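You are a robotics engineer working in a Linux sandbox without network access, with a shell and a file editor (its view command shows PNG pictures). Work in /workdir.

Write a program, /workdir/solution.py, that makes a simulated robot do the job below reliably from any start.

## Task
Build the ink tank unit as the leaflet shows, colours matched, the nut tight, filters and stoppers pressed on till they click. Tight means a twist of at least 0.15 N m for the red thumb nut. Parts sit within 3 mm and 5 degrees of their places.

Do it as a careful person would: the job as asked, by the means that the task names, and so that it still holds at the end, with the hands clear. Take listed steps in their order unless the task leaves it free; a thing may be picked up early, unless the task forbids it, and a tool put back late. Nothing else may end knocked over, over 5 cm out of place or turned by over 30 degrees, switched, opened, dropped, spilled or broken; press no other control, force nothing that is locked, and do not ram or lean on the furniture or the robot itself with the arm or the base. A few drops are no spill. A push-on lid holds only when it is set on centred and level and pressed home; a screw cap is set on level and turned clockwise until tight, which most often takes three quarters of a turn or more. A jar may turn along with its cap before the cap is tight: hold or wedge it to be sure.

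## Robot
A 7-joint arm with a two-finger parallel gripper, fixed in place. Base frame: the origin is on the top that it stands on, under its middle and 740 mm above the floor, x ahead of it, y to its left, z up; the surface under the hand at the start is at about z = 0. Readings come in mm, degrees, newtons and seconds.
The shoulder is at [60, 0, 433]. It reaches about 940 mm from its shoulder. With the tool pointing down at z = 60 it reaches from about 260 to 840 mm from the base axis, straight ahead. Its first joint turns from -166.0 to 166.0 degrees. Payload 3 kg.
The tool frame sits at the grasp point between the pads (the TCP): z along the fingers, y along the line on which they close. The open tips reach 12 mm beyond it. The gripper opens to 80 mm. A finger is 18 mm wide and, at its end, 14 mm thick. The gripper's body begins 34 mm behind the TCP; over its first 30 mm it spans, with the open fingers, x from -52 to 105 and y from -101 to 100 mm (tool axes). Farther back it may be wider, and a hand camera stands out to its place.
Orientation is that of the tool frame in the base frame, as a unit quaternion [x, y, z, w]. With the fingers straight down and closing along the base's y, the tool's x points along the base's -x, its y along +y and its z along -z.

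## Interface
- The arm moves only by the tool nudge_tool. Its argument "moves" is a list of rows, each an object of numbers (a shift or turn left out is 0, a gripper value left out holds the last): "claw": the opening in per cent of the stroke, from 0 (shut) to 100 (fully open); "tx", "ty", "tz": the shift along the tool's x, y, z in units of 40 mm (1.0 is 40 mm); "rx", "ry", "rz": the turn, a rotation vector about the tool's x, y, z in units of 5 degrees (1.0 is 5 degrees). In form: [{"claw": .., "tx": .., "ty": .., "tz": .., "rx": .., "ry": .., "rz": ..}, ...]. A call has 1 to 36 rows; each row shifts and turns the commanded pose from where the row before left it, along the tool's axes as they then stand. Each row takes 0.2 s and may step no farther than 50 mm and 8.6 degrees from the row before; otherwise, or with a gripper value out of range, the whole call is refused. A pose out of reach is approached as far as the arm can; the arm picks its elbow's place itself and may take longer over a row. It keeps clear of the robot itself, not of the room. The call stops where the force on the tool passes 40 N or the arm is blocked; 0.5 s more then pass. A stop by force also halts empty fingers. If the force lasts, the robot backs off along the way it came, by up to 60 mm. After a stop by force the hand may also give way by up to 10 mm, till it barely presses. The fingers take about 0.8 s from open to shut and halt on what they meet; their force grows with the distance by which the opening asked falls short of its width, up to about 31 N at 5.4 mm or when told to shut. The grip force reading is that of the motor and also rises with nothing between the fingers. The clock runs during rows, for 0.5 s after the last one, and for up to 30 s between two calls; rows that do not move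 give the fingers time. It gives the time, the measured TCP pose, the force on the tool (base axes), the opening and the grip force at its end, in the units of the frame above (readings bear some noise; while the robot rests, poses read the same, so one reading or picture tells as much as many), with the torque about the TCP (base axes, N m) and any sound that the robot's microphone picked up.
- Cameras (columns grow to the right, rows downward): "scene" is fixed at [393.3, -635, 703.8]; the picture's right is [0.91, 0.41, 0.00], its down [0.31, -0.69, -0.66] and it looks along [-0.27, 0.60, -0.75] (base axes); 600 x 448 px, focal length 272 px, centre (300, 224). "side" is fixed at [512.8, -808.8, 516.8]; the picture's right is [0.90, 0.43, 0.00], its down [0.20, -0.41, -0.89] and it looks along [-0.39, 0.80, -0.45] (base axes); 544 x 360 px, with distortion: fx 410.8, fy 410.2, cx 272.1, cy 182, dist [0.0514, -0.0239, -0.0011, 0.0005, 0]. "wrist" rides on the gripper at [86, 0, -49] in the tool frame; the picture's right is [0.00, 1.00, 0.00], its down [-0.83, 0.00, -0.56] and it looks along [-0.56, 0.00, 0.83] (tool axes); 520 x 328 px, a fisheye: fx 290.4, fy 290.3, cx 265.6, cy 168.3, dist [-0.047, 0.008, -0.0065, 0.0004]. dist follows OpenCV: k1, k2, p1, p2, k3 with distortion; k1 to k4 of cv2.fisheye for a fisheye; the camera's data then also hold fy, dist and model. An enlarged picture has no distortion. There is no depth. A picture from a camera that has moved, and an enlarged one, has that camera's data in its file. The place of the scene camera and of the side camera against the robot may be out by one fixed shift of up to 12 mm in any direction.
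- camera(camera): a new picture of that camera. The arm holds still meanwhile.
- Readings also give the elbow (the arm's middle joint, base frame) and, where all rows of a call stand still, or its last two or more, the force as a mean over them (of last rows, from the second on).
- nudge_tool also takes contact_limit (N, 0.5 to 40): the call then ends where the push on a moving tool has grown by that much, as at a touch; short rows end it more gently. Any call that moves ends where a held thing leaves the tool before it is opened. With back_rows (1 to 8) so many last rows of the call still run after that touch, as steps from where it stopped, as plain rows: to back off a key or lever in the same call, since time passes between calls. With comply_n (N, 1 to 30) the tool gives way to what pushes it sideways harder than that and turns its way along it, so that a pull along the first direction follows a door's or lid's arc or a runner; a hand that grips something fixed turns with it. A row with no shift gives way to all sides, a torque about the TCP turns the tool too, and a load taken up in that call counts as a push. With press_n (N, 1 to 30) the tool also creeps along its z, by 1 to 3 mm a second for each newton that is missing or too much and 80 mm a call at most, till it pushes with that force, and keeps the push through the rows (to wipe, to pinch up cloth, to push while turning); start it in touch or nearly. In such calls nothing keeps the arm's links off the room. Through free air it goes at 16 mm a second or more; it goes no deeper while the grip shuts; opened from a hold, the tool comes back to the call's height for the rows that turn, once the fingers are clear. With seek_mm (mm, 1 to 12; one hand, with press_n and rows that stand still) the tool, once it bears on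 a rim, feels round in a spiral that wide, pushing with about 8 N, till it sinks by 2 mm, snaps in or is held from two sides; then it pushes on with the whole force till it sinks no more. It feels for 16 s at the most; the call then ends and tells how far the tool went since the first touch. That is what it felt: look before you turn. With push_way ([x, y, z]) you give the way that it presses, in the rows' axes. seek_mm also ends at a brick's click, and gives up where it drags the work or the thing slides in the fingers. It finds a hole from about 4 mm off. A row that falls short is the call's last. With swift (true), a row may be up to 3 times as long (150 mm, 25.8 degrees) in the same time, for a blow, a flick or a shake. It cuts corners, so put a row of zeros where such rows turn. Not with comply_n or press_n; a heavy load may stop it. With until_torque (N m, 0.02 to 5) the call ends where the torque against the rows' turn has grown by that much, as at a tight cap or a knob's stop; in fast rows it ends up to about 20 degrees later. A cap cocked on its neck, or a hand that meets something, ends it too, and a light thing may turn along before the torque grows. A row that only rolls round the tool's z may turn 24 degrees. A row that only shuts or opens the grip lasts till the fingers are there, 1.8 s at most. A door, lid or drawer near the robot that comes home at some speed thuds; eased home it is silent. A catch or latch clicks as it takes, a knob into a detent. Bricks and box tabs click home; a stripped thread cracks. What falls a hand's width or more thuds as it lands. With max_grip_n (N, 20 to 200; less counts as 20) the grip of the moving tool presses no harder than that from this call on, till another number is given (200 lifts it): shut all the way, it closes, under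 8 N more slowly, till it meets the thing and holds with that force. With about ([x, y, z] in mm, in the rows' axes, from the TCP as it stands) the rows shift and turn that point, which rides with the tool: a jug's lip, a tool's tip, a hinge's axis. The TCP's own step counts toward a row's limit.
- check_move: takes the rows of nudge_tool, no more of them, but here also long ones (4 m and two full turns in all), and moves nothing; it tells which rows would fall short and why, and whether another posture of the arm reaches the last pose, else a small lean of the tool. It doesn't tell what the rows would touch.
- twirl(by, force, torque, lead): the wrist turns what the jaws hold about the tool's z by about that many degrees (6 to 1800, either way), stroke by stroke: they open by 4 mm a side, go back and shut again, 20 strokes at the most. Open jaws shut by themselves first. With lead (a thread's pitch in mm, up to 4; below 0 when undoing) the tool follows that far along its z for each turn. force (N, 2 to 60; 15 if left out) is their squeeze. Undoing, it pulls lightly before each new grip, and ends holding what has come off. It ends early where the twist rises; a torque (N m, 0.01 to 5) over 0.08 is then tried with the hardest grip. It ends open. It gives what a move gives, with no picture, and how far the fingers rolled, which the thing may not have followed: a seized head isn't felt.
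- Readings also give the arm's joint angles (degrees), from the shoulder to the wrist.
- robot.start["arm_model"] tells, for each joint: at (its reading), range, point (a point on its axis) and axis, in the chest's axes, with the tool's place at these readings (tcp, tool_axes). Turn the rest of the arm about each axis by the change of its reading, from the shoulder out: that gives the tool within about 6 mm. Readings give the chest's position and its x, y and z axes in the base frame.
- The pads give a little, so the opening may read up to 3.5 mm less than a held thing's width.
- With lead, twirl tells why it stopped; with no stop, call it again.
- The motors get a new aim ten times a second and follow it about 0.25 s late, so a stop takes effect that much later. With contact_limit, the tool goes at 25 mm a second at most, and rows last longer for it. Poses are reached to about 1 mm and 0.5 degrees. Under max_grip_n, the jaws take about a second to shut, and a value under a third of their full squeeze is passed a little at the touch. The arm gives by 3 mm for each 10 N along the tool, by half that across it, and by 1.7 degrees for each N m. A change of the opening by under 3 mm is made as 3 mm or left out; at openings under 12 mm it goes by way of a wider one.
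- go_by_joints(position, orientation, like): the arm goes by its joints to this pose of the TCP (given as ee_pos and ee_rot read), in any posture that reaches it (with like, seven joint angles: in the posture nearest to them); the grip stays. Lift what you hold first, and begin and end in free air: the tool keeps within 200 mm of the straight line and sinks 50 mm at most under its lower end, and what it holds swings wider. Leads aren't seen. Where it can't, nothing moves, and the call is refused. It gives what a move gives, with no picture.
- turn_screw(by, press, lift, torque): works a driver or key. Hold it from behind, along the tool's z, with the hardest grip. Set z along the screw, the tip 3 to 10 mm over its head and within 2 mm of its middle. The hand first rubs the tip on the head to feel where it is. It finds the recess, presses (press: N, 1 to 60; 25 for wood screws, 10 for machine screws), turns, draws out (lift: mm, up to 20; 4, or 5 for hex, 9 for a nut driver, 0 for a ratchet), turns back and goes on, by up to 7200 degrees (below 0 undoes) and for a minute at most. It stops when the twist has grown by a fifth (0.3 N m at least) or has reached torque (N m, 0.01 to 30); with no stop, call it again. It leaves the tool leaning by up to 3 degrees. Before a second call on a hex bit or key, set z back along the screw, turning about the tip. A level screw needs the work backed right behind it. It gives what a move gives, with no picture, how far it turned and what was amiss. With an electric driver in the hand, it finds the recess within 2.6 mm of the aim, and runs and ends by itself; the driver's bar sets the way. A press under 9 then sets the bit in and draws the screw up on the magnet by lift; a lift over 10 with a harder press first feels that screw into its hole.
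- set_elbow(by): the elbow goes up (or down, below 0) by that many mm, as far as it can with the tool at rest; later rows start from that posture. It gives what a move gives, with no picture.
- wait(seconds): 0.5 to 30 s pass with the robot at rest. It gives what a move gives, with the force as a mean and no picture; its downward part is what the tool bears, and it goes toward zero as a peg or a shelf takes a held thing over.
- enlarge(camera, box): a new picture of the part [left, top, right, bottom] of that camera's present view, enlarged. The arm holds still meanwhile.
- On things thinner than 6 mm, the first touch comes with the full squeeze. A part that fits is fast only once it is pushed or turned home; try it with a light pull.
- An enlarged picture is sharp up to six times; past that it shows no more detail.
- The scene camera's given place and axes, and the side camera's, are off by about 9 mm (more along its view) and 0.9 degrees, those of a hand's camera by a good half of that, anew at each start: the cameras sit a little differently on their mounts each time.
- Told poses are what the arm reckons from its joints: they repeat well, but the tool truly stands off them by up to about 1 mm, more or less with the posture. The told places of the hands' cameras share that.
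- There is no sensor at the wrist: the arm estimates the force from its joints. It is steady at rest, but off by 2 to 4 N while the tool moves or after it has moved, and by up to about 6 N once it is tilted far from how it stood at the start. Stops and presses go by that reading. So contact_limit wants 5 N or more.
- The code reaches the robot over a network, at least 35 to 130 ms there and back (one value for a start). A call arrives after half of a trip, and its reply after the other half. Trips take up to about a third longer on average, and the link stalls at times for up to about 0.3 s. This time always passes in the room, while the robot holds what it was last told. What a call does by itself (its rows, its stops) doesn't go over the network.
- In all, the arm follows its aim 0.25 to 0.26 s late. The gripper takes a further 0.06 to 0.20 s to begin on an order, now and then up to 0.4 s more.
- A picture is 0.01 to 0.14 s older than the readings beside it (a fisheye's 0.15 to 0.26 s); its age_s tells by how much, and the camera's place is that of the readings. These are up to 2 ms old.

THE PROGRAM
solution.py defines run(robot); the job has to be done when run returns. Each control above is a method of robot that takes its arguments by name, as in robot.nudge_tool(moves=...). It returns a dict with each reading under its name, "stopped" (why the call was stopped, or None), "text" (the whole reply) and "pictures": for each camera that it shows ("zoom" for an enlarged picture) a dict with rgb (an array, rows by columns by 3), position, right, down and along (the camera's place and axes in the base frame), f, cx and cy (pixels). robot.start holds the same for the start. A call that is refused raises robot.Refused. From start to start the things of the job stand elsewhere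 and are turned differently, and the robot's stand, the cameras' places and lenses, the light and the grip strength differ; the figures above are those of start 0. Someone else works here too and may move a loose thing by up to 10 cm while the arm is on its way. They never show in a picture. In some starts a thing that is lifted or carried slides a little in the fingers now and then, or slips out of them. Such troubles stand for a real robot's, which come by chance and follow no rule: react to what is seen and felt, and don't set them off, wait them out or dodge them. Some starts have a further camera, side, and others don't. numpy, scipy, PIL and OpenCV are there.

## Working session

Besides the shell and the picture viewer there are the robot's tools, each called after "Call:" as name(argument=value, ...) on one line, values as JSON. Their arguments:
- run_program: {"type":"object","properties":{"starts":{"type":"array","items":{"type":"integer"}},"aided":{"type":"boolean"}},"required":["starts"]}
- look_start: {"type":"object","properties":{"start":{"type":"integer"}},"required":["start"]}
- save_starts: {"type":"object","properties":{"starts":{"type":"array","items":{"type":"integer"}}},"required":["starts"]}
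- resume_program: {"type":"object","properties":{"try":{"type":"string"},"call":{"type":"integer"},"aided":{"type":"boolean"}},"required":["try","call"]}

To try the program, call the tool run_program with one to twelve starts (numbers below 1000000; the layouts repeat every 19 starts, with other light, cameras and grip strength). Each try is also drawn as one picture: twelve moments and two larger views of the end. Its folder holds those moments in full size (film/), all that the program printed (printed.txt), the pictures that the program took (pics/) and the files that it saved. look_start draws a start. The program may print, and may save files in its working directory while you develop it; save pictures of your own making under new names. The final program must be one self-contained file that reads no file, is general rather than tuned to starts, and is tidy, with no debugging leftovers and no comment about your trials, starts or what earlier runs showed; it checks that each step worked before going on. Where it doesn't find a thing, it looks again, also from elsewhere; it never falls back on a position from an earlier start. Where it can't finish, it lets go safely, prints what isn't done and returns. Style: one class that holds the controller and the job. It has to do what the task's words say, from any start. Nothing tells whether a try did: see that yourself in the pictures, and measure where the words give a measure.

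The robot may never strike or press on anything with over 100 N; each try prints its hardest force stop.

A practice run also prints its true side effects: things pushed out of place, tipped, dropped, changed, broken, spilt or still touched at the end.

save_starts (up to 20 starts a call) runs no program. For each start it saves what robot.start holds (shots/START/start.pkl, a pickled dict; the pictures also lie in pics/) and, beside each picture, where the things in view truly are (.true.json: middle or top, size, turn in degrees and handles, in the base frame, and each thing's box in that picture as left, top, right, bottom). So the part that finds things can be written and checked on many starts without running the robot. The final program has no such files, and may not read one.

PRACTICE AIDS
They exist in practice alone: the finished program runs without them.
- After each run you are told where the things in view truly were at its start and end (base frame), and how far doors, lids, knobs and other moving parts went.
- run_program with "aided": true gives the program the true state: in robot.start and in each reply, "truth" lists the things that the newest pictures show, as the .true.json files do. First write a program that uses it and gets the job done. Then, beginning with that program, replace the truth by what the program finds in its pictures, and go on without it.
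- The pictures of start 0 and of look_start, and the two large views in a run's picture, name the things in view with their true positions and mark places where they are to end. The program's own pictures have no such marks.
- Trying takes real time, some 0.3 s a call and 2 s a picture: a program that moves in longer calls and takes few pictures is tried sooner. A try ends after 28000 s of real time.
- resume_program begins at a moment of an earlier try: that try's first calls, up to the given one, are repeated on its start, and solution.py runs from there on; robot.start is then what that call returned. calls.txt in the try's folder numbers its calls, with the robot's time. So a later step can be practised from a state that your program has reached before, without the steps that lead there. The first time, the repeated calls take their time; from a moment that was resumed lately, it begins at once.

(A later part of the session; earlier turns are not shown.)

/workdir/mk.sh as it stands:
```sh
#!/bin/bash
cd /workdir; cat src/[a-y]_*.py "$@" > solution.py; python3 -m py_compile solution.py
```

```bash
cd /workdir && cat src/h_job*
```

```text
    # ------------------------------------------------------------------ handling

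    def lower(self, goal, slow):
        """Goes down to the goal, the last `slow` mm gently. Gives the height that is left if a touch stops it."""
        way = self.tool[:3, 3] - goal[:3, 3]
        above = pose(unit(way) * min(slow, np.linalg.norm(way))) @ goal
        reply = self.nudge(self.rows(above, 5.0) + self.rows(goal, 1.0, start=above), contact_limit=TOUCH)
        *aside, left = (self.tool - goal)[:3, 3]
        if max(np.linalg.norm(aside), abs(left) / 2) > 3 and not reply["stopped"]:
            self.refused.append(self.joints)
            raise RuntimeError("the arm doesn't reach down there")
        return left if reply["stopped"] or left > 2 else 0.0

    def press(self, force, rows=({},) * 10, **options):
        """Pushes straight down."""
        return self.nudge(list(rows), press_n=force, push_way=(-self.tool[2, :3]).tolist(), **options)

    def check_hold(self):
        if self.gap < self.held.width - 4:
            raise RuntimeError(f"the {self.held.name} slipped in the fingers")

    def let_go(self, slack, rise):
        """Opens the fingers a little, notes where the part stays and goes up."""
        thing, self.held = self.held, None
        self.place(thing, self.tool @ thing.grip, 2.0)
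        self.set_opening(max(thing.width + slack, self.gap))
        self.line(raised(self.tool, rise), 10.0)

    def rise(self):
        """Goes up as far as the arm can in this posture."""
        for station in self.way_up():
            if not self.reaches(station, 10.0):
                break

    def close_on(self, thing, take):
        """Shuts the fingers on a thing, after a last look at it from just above."""
        thing.failed.append(take.tool)
        self.set_opening(take.opening)
        self.go(take.joints)
        before = thing.pose
        if thing.colour == "wood":
            self.watch_trays([self.look(take.tool[:3, 3], 250)])
        else:
            fit = self.settled(thing, before, [self.look(self.middle(thing), CLOSE_UP[thing.kind][1])])
            if fit.views and fit.share < SEEN - 0.1:
                raise RuntimeError(f"the {thing.name} is no longer where it was")
            self.place(thing, fit.pose)
        change = thing.pose @ np.linalg.inv(before)
        goal = change @ take.tool
        if np.linalg.norm(turn_of(change)) > 8 or np.linalg.norm((goal - take.tool)[:3, 3]) > 4:
            raise RuntimeError(f"the {thing.name} has shifted")
        self.line(change @ take.start)
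        if self.lower(goal, 4.0) > 3.0:
            raise RuntimeError(f"something was in the way of the fingers at the {thing.name}")
        miss = np.linalg.inv(self.tool) @ goal
        self.held, thing.grip, thing.width = thing, pose((0, -miss[1, 3], 0)) @ miss @ take.grip, take.width
        self.set_opening(0)
        self.rest()
        if not max(take.width - 4, 0.8) < self.gap < take.span + 1.5:
            self.let_go(SLACK, 0)
            raise RuntimeError(f"the fingers didn't get a good hold of the {thing.name}")
        thing.width = min(take.width, self.gap + 2.5)
        thing.failed.clear()

    def pick(self, thing, take):
        self.close_on(thing, take)
        self.rise()
        self.check_hold()

    def check_grip(self):
        """Sees how the part lies in the fingers."""
        thing = self.held
        self.check_hold()
        frame = self.tool @ thing.grip
        view = self.look(self.middle(thing, frame), {"tank": 130, "bar": 200}.get(thing.kind, 45))
        pads, fits, view.hand = self.tool @ pose((0, 0, PAD_Z)), [], view.hand[:6]
        slips = [(0, 0, 1), (0, 4, 1), (0, 0, 6)] + [(turn, 8, 6) for turn in (0, 10, -10, 22, -22, 40, -40)]
        cases = [((0, turn, 0), search, (1.2, 0.3, 1.2, 0.7, play, 0.7)) for turn, search, play in slips]
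        cases += [((x, 0, z), 2, (1.2, 1.2, 1.2, 6, 6, 6))
                   for x, z in product((-9, 9), repeat=2) if thing.kind in TURNED]
        for turn, search, spread in cases:
            guess = pads @ pose(turn=turn) @ np.linalg.inv(pads) @ frame
            fits.append(self.fit(thing, guess, [view], search, spread, pads, slop=0.1))
            fits[-1].evidence -= 0.1 * sum(spread)
            if fits[0].share > SEEN + 0.3:
                break
        best = best_of(fits)
        if best.share < SEEN - 0.1:
            raise RuntimeError(f"I can't make out how the {thing.name} lies in the fingers")
        thing.grip = np.linalg.inv(self.tool) @ best.pose

    def lay_down(self):
        """Lays the held part on a clear place, so that it is well to take again."""
        thing = self.held
        plans = (self.laying(thing, thing.grip, thing.width, *rests) for rests in self.resting_poses(thing))
        plan = next(filter(None, plans), None)
        if plan is None:
            raise RuntimeError(f"I find no place to lay the {thing.name} down")
        self.go(plan.joints)
        self.check_hold()
        self.lower(raised(plan.tool, -2.0), 12.0)
        self.let_go(SLACK, APPROACH)

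    def cramped(self):
        """Whether the unit has been moved so near the robot's stand or the leaflet that the hand lacks room."""
        boxes = self.obstacles(*(thing for thing in self.things.values() if thing is not self.leaflet))
        here, there = box_gaps(raised(np.array([[self.holder.pose], [self.holder.home]]), 195),
                               np.array([(125.0, 125.0, 135.0)]), boxes)
        return here < min(there - (25 if self.things["clamp bar"].seated else 4), 10)

    def slide(self, thing, way, turn=np.zeros(3)):
        """Slides the unit or a tray as far along a way as one grasp allows. Tells whether there was such a grasp.

        Pulled by the stud or the nut the unit would tip, so it is then held just off the table.
        """
        start, cargo, grasps, plans = thing.pose, self.cargo(thing), self.grasps(thing.kind, thing.pose), []
        steps = np.array([pose(start[:3, 3] + share * way, share * turn) @ pose(-start[:3, 3])
                          for share in np.linspace(0, 1, 11)])
        boxes, free = self.obstacles(thing, *cargo), self.clear_steps(thing, steps)
        for grasp in grasps:
            grasp.cost += abs(np.cross((grasp.tool - start)[:3, 3], unit(way))[2]) / 20
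        for take in self.takes(thing, grasps)[:40]:
            tools = steps @ take.tool
            last = last_of(free & (self.clearance(tools, boxes, take.opening) > 1) & self.follow(tools, take.joints)[1])
            if last / 10 * np.linalg.norm(way) > 12:
                plans.append((take.cost - last, take, steps[last]))
        if plans:
            _, take, change = min(plans, key=lambda plan: plan[0])
            try:
                self.close_on(thing, take)
                lift = 6.0 * (take.tool[2, 3] > POST_TOP)
                self.line(raised(self.tool, lift), 2.0)
                self.nudge(self.rows(change @ self.tool, 4.0), contact_limit=SLIDE)
                self.lower(raised(self.tool, -lift), lift)
            finally:
                if self.held:
                    self.let_go(SLACK, APPROACH)
                for part in cargo * (thing is not self.holder):
                    part.pose = thing.pose @ np.linalg.inv(start) @ part.pose
        return bool(plans)

    def slide_back(self):
        """Slides the unit towards its place. Tells whether there was a way to.

        The hand goes a little farther, as the unit lags behind it. It doesn't turn the unit by the nut.
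        """
        holder = self.holder
        way = (holder.home - holder.pose)[:3, 3] * (1, 1, 0)
        turn = turn_of(holder.home @ np.linalg.inv(holder.pose)) * (not self.things["thumb nut"].begun)
        holder.tries, holder.doubt = holder.tries + 1, 5.0
        slid = self.slide(holder, way + 15 * unit(way), turn)
        self.locate(holder)
        return slid

    def drag(self, bar):
        """Drags the bar a little way with a light press on its top. Tells whether there was a way to."""
        plan = self.dragging(bar)
        if plan:
            self.set_opening(0)
            self.go(plan.joints)
            self.line(raised(plan.tool, APPROACH - 10))
            self.lower(raised(plan.tool, -4.0), 8.0)
            self.place(bar, plan.shift @ bar.pose, 5.0)
            self.press(DRAG, self.rows(plan.shift @ self.tool, 2.0))
            self.line(raised(self.tool, APPROACH), 10.0)
        return plan is not None

    def make_ready(self, thing):
        """Gets a part that can't go straight into the unit a step on: lays it anew, drags it, or slides a tray away."""
        take = next(filter(None, (self.roundabout_take(thing, awkward) for awkward in range(3))), None)
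        if thing.kind == "bar" and (not take or toppled(thing, thing.pose)) and self.drag(thing):
            return
        if (not take or take.cost > 20) and any(self.slide(tray, way) for tray, way in self.tray_shifts(thing)):
            return
        if not take:
            raise RuntimeError(f"I find no way to take the {thing.name}")
        self.pick(thing, take)
        self.lay_down()

    # ------------------------------------------------------------------ assembling

    def sight_unit(self, thing):
        """Renews from here where the unit stands, and the tank on which a part is to sit. Gives the picture."""
        view = self.look(self.seat(thing)[:3, 3], 160)
        level = raised(self.holder.pose, TABLE - self.holder.pose[2, 3])
        fit = best_of(self.fit(self.holder, level, [view], search, (3, 3, 0.4, 0.05, 0.05, 1), slop=0.05)
                      for search in (0, 6))
        if fit.share < SEEN - 0.15:
            self.holder.doubt = 5.0
            raise RuntimeError("the unit is no longer where it was")
        self.place(self.holder, fit.pose)
        if thing.kind in PORT_Y:
            tank = self.things[f"{thing.colour} tank"]
            fit = self.fit(tank, tank.pose, [view], 1, (0.5, 0.5, 0.2, 0.2, 0.2, 0.7), slop=0.05)
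            if fit.share > SEEN:
                self.place(tank, fit.pose)
        return view

    def over_seat(self, thing, frame):
        """How high a part at this pose is above its seat, or None if it isn't in line with that."""
        offset = np.linalg.inv(self.seat(thing)) @ frame
        upright = (abs(offset[2, 2]) if thing.kind in ("nut", "bar") else offset[2, 2]) > 0.985
        x, y, z = self.middle(thing, offset)
        return z - MIDDLE[thing.kind] if upright and np.hypot(x, y) < 4 else None

    def sight_in(self, thing):
        """Brings the held part over its seat by sight. Gives the tool's pose with the part home."""
        for _ in range(3):
            plan = self.setting(thing, thing.grip, thing.width, spare=-0.3)
            if plan.cost == np.inf or not self.fit_grip(thing.kind, thing.grip):
                raise RuntimeError(f"the {thing.name} can't be set in as it is held")
            self.go(plan.joints)
            planned = self.seat(thing) @ plan.spin @ np.linalg.inv(thing.grip)
            self.check_grip()
            self.sight_unit(thing)
            goal = self.seat(thing) @ plan.spin @ np.linalg.inv(thing.grip)
            change = np.linalg.inv(planned) @ goal
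            if np.linalg.norm(change[:3, 3]) < 4 and np.linalg.norm(turn_of(change)) < 3:
                self.line(raised(goal, self.tool[2, 3] - goal[2, 3]))
                return goal
        raise RuntimeError(f"the {thing.name} doesn't stay put in the fingers")

    def set_on(self, thing):
        """Feels the held part onto its seat, and presses it on if it is one that clicks."""
        entry, clicks = ENTRY[thing.kind], thing.kind in PORT_Y
        for _ in range(3):
            goal = self.sight_in(thing)
            self.clicked = False
            if self.lower(raised(goal, entry - 2), 6.0) < 0.5:
                self.lower(raised(goal, -1.0), 6.0)
            self.check_hold()
            if self.tool[2, 3] - goal[2, 3] > (8.0 if thing.kind == "nut" else 2.0) or clicks and not self.clicked:
                self.press(PRESS[thing.kind], seek_mm=3 if thing.kind in TURNED else 4)
                self.check_hold()
            left = self.tool[2, 3] - goal[2, 3]
            if self.clicked or left < (entry - 1.5 if thing.kind in TURNED else 3.0):
                thing.begun = True
                return
            self.line(raised(self.tool, HOVER[thing.kind] - left), 10.0)
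        raise RuntimeError(f"the {thing.name} doesn't go in")

    def height_on_seat(self, thing):
        """How far above its seat a part stands, as seen from here."""
        view, seat = self.sight_unit(thing), self.seat(thing)
        if thing.kind in TURNED:
            view = self.look(self.middle(thing, seat), 70)
        tilt = 3 if thing.kind in TURNED else 1
        fit = best_of(self.fit(thing, raised(seat, height), [view], search, (0.5, 0.5, 3, tilt, tilt, 1), slop=0.2)
                      for height in (0, 3, 6, 9) for search in (0, 2))
        height = self.over_seat(thing, fit.pose)
        if fit.share < SEEN + (0.08 if thing.kind == "stopper" else -0.05) or height is None:
            thing.begun = False
            raise RuntimeError(f"I don't see the {thing.name} on its seat")
        self.place(thing, raised(seat, height), 0.3)
        return height

    def come_over(self, thing, tools, opening):
        """Takes the empty hand above the best of some poses at a part on its seat. Gives that pose, set by sight."""
        joints, costs = self.ways_down(tools, self.obstacles(thing), opening, HOVER[thing.kind])
        if thing.kind == "nut":
            costs += self.twirl_costs(joints)
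        if costs.min() == np.inf:
            raise RuntimeError(f"I find no way to the {thing.name}")
        self.set_opening(opening)
        self.go(joints[costs.argmin()])
        before = thing.pose[:3, 3]
        self.height_on_seat(thing)
        goal = pose(thing.pose[:3, 3] - before) @ tools[costs.argmin()]
        self.line(raised(goal, self.tool[2, 3] - goal[2, 3]))
        return goal

    def tighten(self, nut):
        """Runs the nut down the stud till the twist is reached. Tells whether it was.

        Between twirls the hand goes back to a height at which the fingers bite well and keep off the bar.
        """
        if self.held is None:
            grips = spun(hand_pose(carry(nut.pose, (0, 0, GRIP_AT["nut"][0] + PAD_Z)), 0), 20)
            if self.lower(self.come_over(nut, grips, nut.width + 12), 4.0) > 2:
                raise RuntimeError("something was in the way of the fingers at the nut")
            self.held, nut.grip = nut, np.linalg.inv(self.tool) @ nut.pose
        start, height, tight = self.tool[:2, 3], self.seat(nut)[2, 3] + FINGER_TIP + 7, False
        for _ in range(14):
            tight = "rose to the torque" in self.note(self.robot.twirl(by=300, torque=TIGHT, lead=THREAD_PITCH))["text"]
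            if tight or self.room(self.joints)[:6].min() < 3 or np.linalg.norm(self.tool[:2, 3] - start) > 4:
                break
            self.line(raised(self.tool, height - self.tool[2, 3]))
        self.let_go(SLACK, HOVER["nut"])
        return tight

    def press_home(self, thing):
        """Presses on a part's top with the shut fingers. Tells whether it clicked."""
        top = carry(thing.pose, (0, 0, TURNED[thing.kind][-1][2]))
        self.clicked = False
        self.lower(raised(self.come_over(thing, spun(hand_pose(top + (0, 0, FINGER_TIP), 0), 15), 0.0), -5.0), 9.0)
        self.press(PRESS[thing.kind] + 2)
        self.line(raised(self.tool, HOVER[thing.kind]), 10.0)
        return self.clicked

    def make_fast(self, thing):
        """Lets go of a part on its seat, tightens it or presses it home, and checks that it sits."""
        if thing.kind == "nut":
            sits = self.tighten(thing) and self.height_on_seat(thing) < 1.8
        elif thing.kind in PORT_Y:
            self.clicked &= self.held is thing
            if self.held:
                self.let_go(RELEASE, HOVER[thing.kind])
                self.place(thing, raised(self.seat(thing), 2.0), 0.3)
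            sits = self.clicked or self.press_home(thing) or self.press_home(thing) or self.height_on_seat(thing) < 0.7
        else:
            if self.held:
                self.let_go(SLACK, 45.0)
            sits = thing.begun = self.height_on_seat(thing) < (4.0 if thing.kind == "bar" else 2.0)
        if not sits:
            raise RuntimeError(f"the {thing.name} doesn't sit fast yet")
        self.place(thing, self.seat(thing), 0.3)
        thing.seated = True

    # ------------------------------------------------------------------ the job

    def work_on(self, thing):
        """One go at a part: finds it, takes it, and builds it in or lays it down better."""
        if self.holder.doubt > 1:
            self.locate(self.holder)
        while self.cramped() and self.holder.tries < MOST_TRIES:
            if self.held:
                self.lay_down()
            if not self.slide_back():
                break
        if not (self.held or thing.begun):
            self.locate(thing)
            height = self.over_seat(thing, thing.pose)
            thing.begun = height is not None and height < (ENTRY[thing.kind] if thing.kind in TURNED else 2.0) and (
                thing.kind != "tank" or thing.pose[:3, 1] @ self.holder.pose[:3, 1] > 0)
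        if not (self.held or thing.begun):
            self.watch_tanks(self.middle(thing))
            take = self.direct_take(thing)
            if not take:
                return self.make_ready(thing)
            self.pick(thing, take)
        if not thing.begun:
            self.set_on(thing)
        self.make_fast(thing)

    def recover(self):
        """Gets the hand up after something went wrong, and empty unless it is the unit that has moved."""
        thing = self.held
        if thing:
            height = self.over_seat(thing, self.tool @ thing.grip)
            if thing.begun or height is not None and height < ENTRY[thing.kind] - 1.5:
                self.let_go(RELEASE if thing.kind in PORT_Y else SLACK, 0.0)
        self.rest()
        if self.held and self.gap < 2.5:
            self.held, fallen = None, self.tool @ thing.grip
            self.place(thing, raised(fallen, TABLE - corners(self.solids(thing.kind, fallen))[:, 2].min()), 5.0)
            thing.tries -= 0.8
        elif self.held:
            thing.width = min(thing.width, self.gap + 2.5)
        if self.tool[2, 3] < 160:
            self.rise()
        if self.held and self.holder.doubt <= 1:
            self.lay_down()

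    def next_part(self):
        """The part to work on: of the first kind that isn't built in, one just lost, else the least troublesome."""
        for kind in ("tank", "bar", "nut", "filter", "stopper"):
            waiting = [thing for thing in self.things.values() if thing.kind == kind and not thing.seated]
            waiting.sort(key=lambda thing: (thing.doubt < 5 or thing.tries > 4, thing.tries // 2))
            if waiting:
                return self.held or waiting[0]
        return None

    def stand_clear(self):
        """Lets go of anything held where it can do no harm, and takes the hand away."""
        def set_down():
            if self.held:
                self.lower(raised(self.tool, -self.tool[2, 3]), 30.0)
                self.let_go(SLACK, APPROACH)

        for step in (self.recover, lambda: self.held and self.lay_down(), set_down,
                     lambda: self.go_high(heading(self.tool[:3, 3]))):
            with suppress(*self.mishaps):
                step()

    def build(self):
        """The whole job, part by part in the leaflet's order."""
        troubles = 0
        while (thing := self.next_part()) and thing.tries < MOST_TRIES and troubles < MOST_TROUBLES:
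            try:
                if troubles:
                    self.recover()
                thing = self.next_part()
                thing.tries += 1
                if self.known_ground is None:
                    self.get_bearings()
                    self.survey()
                self.work_on(thing)
                troubles = 0
            except self.mishaps as trouble:
                print(f"Trouble with the {thing.name}: {trouble}.")
                troubles += 1
        self.stand_clear()
        missing = [thing.name for thing in self.things.values() if thing.kind in ENTRY and not thing.seated]
        print(f"Not done: {', '.join(missing)}." if missing else "The ink tank unit is built.")


def run(robot):
    InkUnitBuilder(robot).build()
```

```bash
cd /workdir && ./mk.sh dev/log.py && rm -rf dev/src_067 && cp -r src dev/src_067 && awk 'length>120' solution.py | head; cat dev/log.py; cat dev/g.sh
```

```text
            extra=[l for l in r['text'].split('\n') if l.strip() and not l.startswith(('time','ee_','force:','ft_','finger','gripper_','joint a','joints allow','mean force','elbow','chest','truth'))]
            if opts or r['stopped'] or 'sound' in r['text'] or 'heard' in r['text'] or 'out of reach' in r['text'] or (k=='nudge_tool' and kw['moves'][0].get('claw')==0) or 0:
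                log('   #%d'%s.n,k,opts,np.array(r['ee_pos']),'F',np.array(r['force']),'gap',r['finger_gap'],np.array(r['joint angles']).round() if k=='twirl' or r['stopped'] and 'limit' in r['stopped'] else '',' | '.join(extra).split('; the commanded')[0][:260],repr(r['heard']) if 'heard' in r else '')
        t0=time.process_time(); old=CUR.get('in'); CUR['in']=name if name not in('fit','sightings','settled','look') else old
def state(b): return copy.deepcopy(dict(things=b.things,held=b.held and b.held.name,mount=b.mount,tool=b.tool,joints=b.joints,gap=b.gap,known_ground=b.known_ground))
    n={'holder':'ink tank holder','thumb nut':'red thumb nut'}.get(t.name,t.name.replace(' tank',' ink tank').replace(' filter',' air filter'))
    c=carry(P,(0,0,{'tank':41.5,'bar':0,'holder':52.5}.get(t.kind) if t.kind not in TURNED else TURNED[t.kind][-1][2]/2))
    v.id=len(VIEWS); VIEWS.append(dict(png=cv2.imencode('.jpg',b.robot.rgb,[1,98,cv2.IMWRITE_JPEG_SAMPLING_FACTOR,cv2.IMWRITE_JPEG_SAMPLING_FACTOR_444])[1],told=v.told,tool=v.tool,hand=v.hand,f=v.f,centre=v.centre,tag=CUR.get('in')))
    FITS.append(dict(name=t.name,views=[v.id for v in views],guess=guess,pose=r.pose,args=a,kw=k,state=state(b),tag=CUR.get('in'),fn='fit'))
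    log('  fit%d'%(len(FITS)-1),CUR.get('in'),t.name,'share %.2f ev %.1f'%(r.share,r.evidence),'moved',b.middle(t,r.pose)-b.middle(t,guess),turn_of(d),terr(b,t,r.pose))


# ---- practice harness
import time,pickle,copy,sys,traceback
np.set_printoptions(precision=1,suppress=True,linewidth=200)
LOG=open('log.txt','w'); FITS=[]; VIEWS=[]; CUR={}
def log(*a): print(*a,file=LOG,flush=True)
class Spy:
    def __init__(s,r): s.r=r; s.n=0; s.truth={}; s.t=0
    def __getattr__(s,k):
        a=getattr(s.r,k)
        if k in('start','Refused'): return a
        def call(**kw):
            s.n+=1
            try: r=a(**kw)
            except s.r.Refused as e: log('   #%d'%s.n,k,'REFUSED',e); s.n-=1; raise
            if k=='check_move':
                if 'short' in r['text']: log('   #%d'%s.n,k,r['text'][:150])
                return r
            s.t=r.get('time',s.t)
            for t in r.get('truth',[]) or []: s.truth[t['name']]=t
            if k=='enlarge': s.rgb=r['pictures']['zoom']['rgb']; return r
            extra=[l for l in r['text'].split('\n') if l.strip() and not l.startswith(('time','ee_','force:','ft_','finger','gripper_','joint a','joints allow','mean force','elbow','chest','truth'))]
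            opts={q:v for q,v in kw.items() if q in('contact_limit','press_n','seek_mm','by')}
            if opts or r['stopped'] or 'sound' in r['text'] or 'heard' in r['text'] or 'out of reach' in r['text'] or (k=='nudge_tool' and kw['moves'][0].get('claw')==0) or 0:
                log('   #%d'%s.n,k,opts,np.array(r['ee_pos']),'F',np.array(r['force']),'gap',r['finger_gap'],np.array(r['joint angles']).round() if k=='twirl' or r['stopped'] and 'limit' in r['stopped'] else '',' | '.join(extra).split('; the commanded')[0][:260],repr(r['heard']) if 'heard' in r else '')
            return r
        return call
def wrap(name,after=None,before=None):
    f=getattr(InkUnitBuilder,name)
    def g(self,*a,**k):
        if before: before(self,*a,**k)
        t0=time.process_time(); old=CUR.get('in'); CUR['in']=name if name not in('fit','sightings','settled','look') else old
        try: r=f(self,*a,**k)
        finally: CUR['in']=old
        CUR['dt']=time.process_time()-t0
        if after: after(self,r,*a,**k)
        return r
    setattr(InkUnitBuilder,name,g)
def state(b): return copy.deepcopy(dict(things=b.things,held=b.held and b.held.name,mount=b.mount,tool=b.tool,joints=b.joints,gap=b.gap,known_ground=b.known_ground))
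def terr(b,t,P):
    n={'holder':'ink tank holder','thumb nut':'red thumb nut'}.get(t.name,t.name.replace(' tank',' ink tank').replace(' filter',' air filter'))
    u=b.robot.truth.get(n)
    if not u or t.kind=='leaflet': return ''
    c=carry(P,(0,0,{'tank':41.5,'bar':0,'holder':52.5}.get(t.kind) if t.kind not in TURNED else TURNED[t.kind][-1][2]/2))
    return 'err %s'%(c-u['centre'])
def after_look(b,v,*a):
    v.id=len(VIEWS); VIEWS.append(dict(png=cv2.imencode('.jpg',b.robot.rgb,[1,98,cv2.IMWRITE_JPEG_SAMPLING_FACTOR,cv2.IMWRITE_JPEG_SAMPLING_FACTOR_444])[1],told=v.told,tool=v.tool,hand=v.hand,f=v.f,centre=v.centre,tag=CUR.get('in')))
wrap('look',after_look)
def after_fit(b,r,t,guess,views,*a,**k):
    if CUR.get('s') or t.kind=='fingers': return
    FITS.append(dict(name=t.name,views=[v.id for v in views],guess=guess,pose=r.pose,args=a,kw=k,state=state(b),tag=CUR.get('in'),fn='fit'))
    d=r.pose@np.linalg.inv(guess)
    log('  fit%d'%(len(FITS)-1),CUR.get('in'),t.name,'share %.2f ev %.1f'%(r.share,r.evidence),'moved',b.middle(t,r.pose)-b.middle(t,guess),turn_of(d),terr(b,t,r.pose))
wrap('fit',after_fit)
def after_s(b,F,t,views,*a,**k):
    CUR['s']=0; FITS.append(dict(name=t.name,views=[v.id for v in views],pose=F[0].pose if F else None,args=a,kw=k,state=state(b),tag=CUR.get('in'),fn='sightings'))
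    log('  sight%d'%(len(FITS)-1),CUR.get('in'),t.name,['%.2f/%.1f'%(f.share,f.evidence) for f in F[:3]],*([b.middle(t,F[0].pose),'axis',F[0].pose[:3,2],terr(b,t,F[0].pose)] if F else []),'%.1fs'%CUR['dt'])
wrap('sightings',after_s,lambda *a,**k:CUR.update(s=1))
for n in('get_bearings','survey','examine','locate','check_grip','sight_unit','watch_tanks','search','come_over'): wrap(n)
wrap('mount_by_fingers',lambda b,r:log('fingers',r[0]))
wrap('work_on',None,lambda b,t:log('== %s call %d t %.0f cpu %.0f'%(t.name,b.robot.n,b.robot.t,time.process_time())))
def after_take(b,r,t,*a):
    FITS.append(dict(name=t.name,state=state(b),fn='take'))
    log('  take%d'%(len(FITS)-1),None if r is None else 'cost %.1f w %.0f tool z %s at %s part in hand %s'%(r.cost,r.width,r.tool[:3,2].round(2).tolist(),r.tool[:3,3],r.grip[:3,3]),'%.1fs'%CUR['dt'])
wrap('direct_take',after_take); wrap('roundabout_take',after_take); wrap('close_on'); wrap('tray_shifts',lambda b,r,t:log('  shifts',[x[1] for x in r],'%.1fs'%CUR['dt'])); wrap('slide',None,lambda b,t,w,*a:log('  SLIDE',t.name,w))
wrap('set_on',lambda b,r,t:log('  set_on done')); wrap('lower',lambda b,r,*a:log('  lower left %.1f'%r))
wrap('height_on_seat',lambda b,r,t:log('  height',r))
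wrap('lay_down',lambda b,r:log('  laid'))
wrap('route',lambda b,r,j:r is None and log('  NO ROUTE',b.joints,j))
wrap('recover',None,lambda b:log('  RECOVER'))
wrap('face',lambda b,r,*a,**k:r or log('  NO FACE',a[:2]))
_print=print
def print(*a,**k):
    _print(*a,**k)
    if not k: log('!!',*a)
def run(robot):
    b=InkUnitBuilder(Spy(robot))
    try: b.build()
    finally:
        log('end t %.0f cpu %.0f calls %d'%(b.robot.t,time.process_time(),b.robot.n))
        pickle.dump((VIEWS,FITS,robot.start),open('fits.pkl','wb'))
wrap('dragging',lambda b,r,t:log('!! DRAG',r and (r.cost,r.shift[:3,3],r.tool[:3,2].round(2).tolist())))
#!/bin/bash
# short digest of run logs
for d in /workdir/runs/$1*; do echo "#### $(basename $d)"; grep -E "!!|NO ROUTE|NO FACE|REFUSED|laid|^end|search|passed its|blocked|thud" $d/log.txt | grep -v "sight.* search" | cut -c1-${2:-170}; done
```

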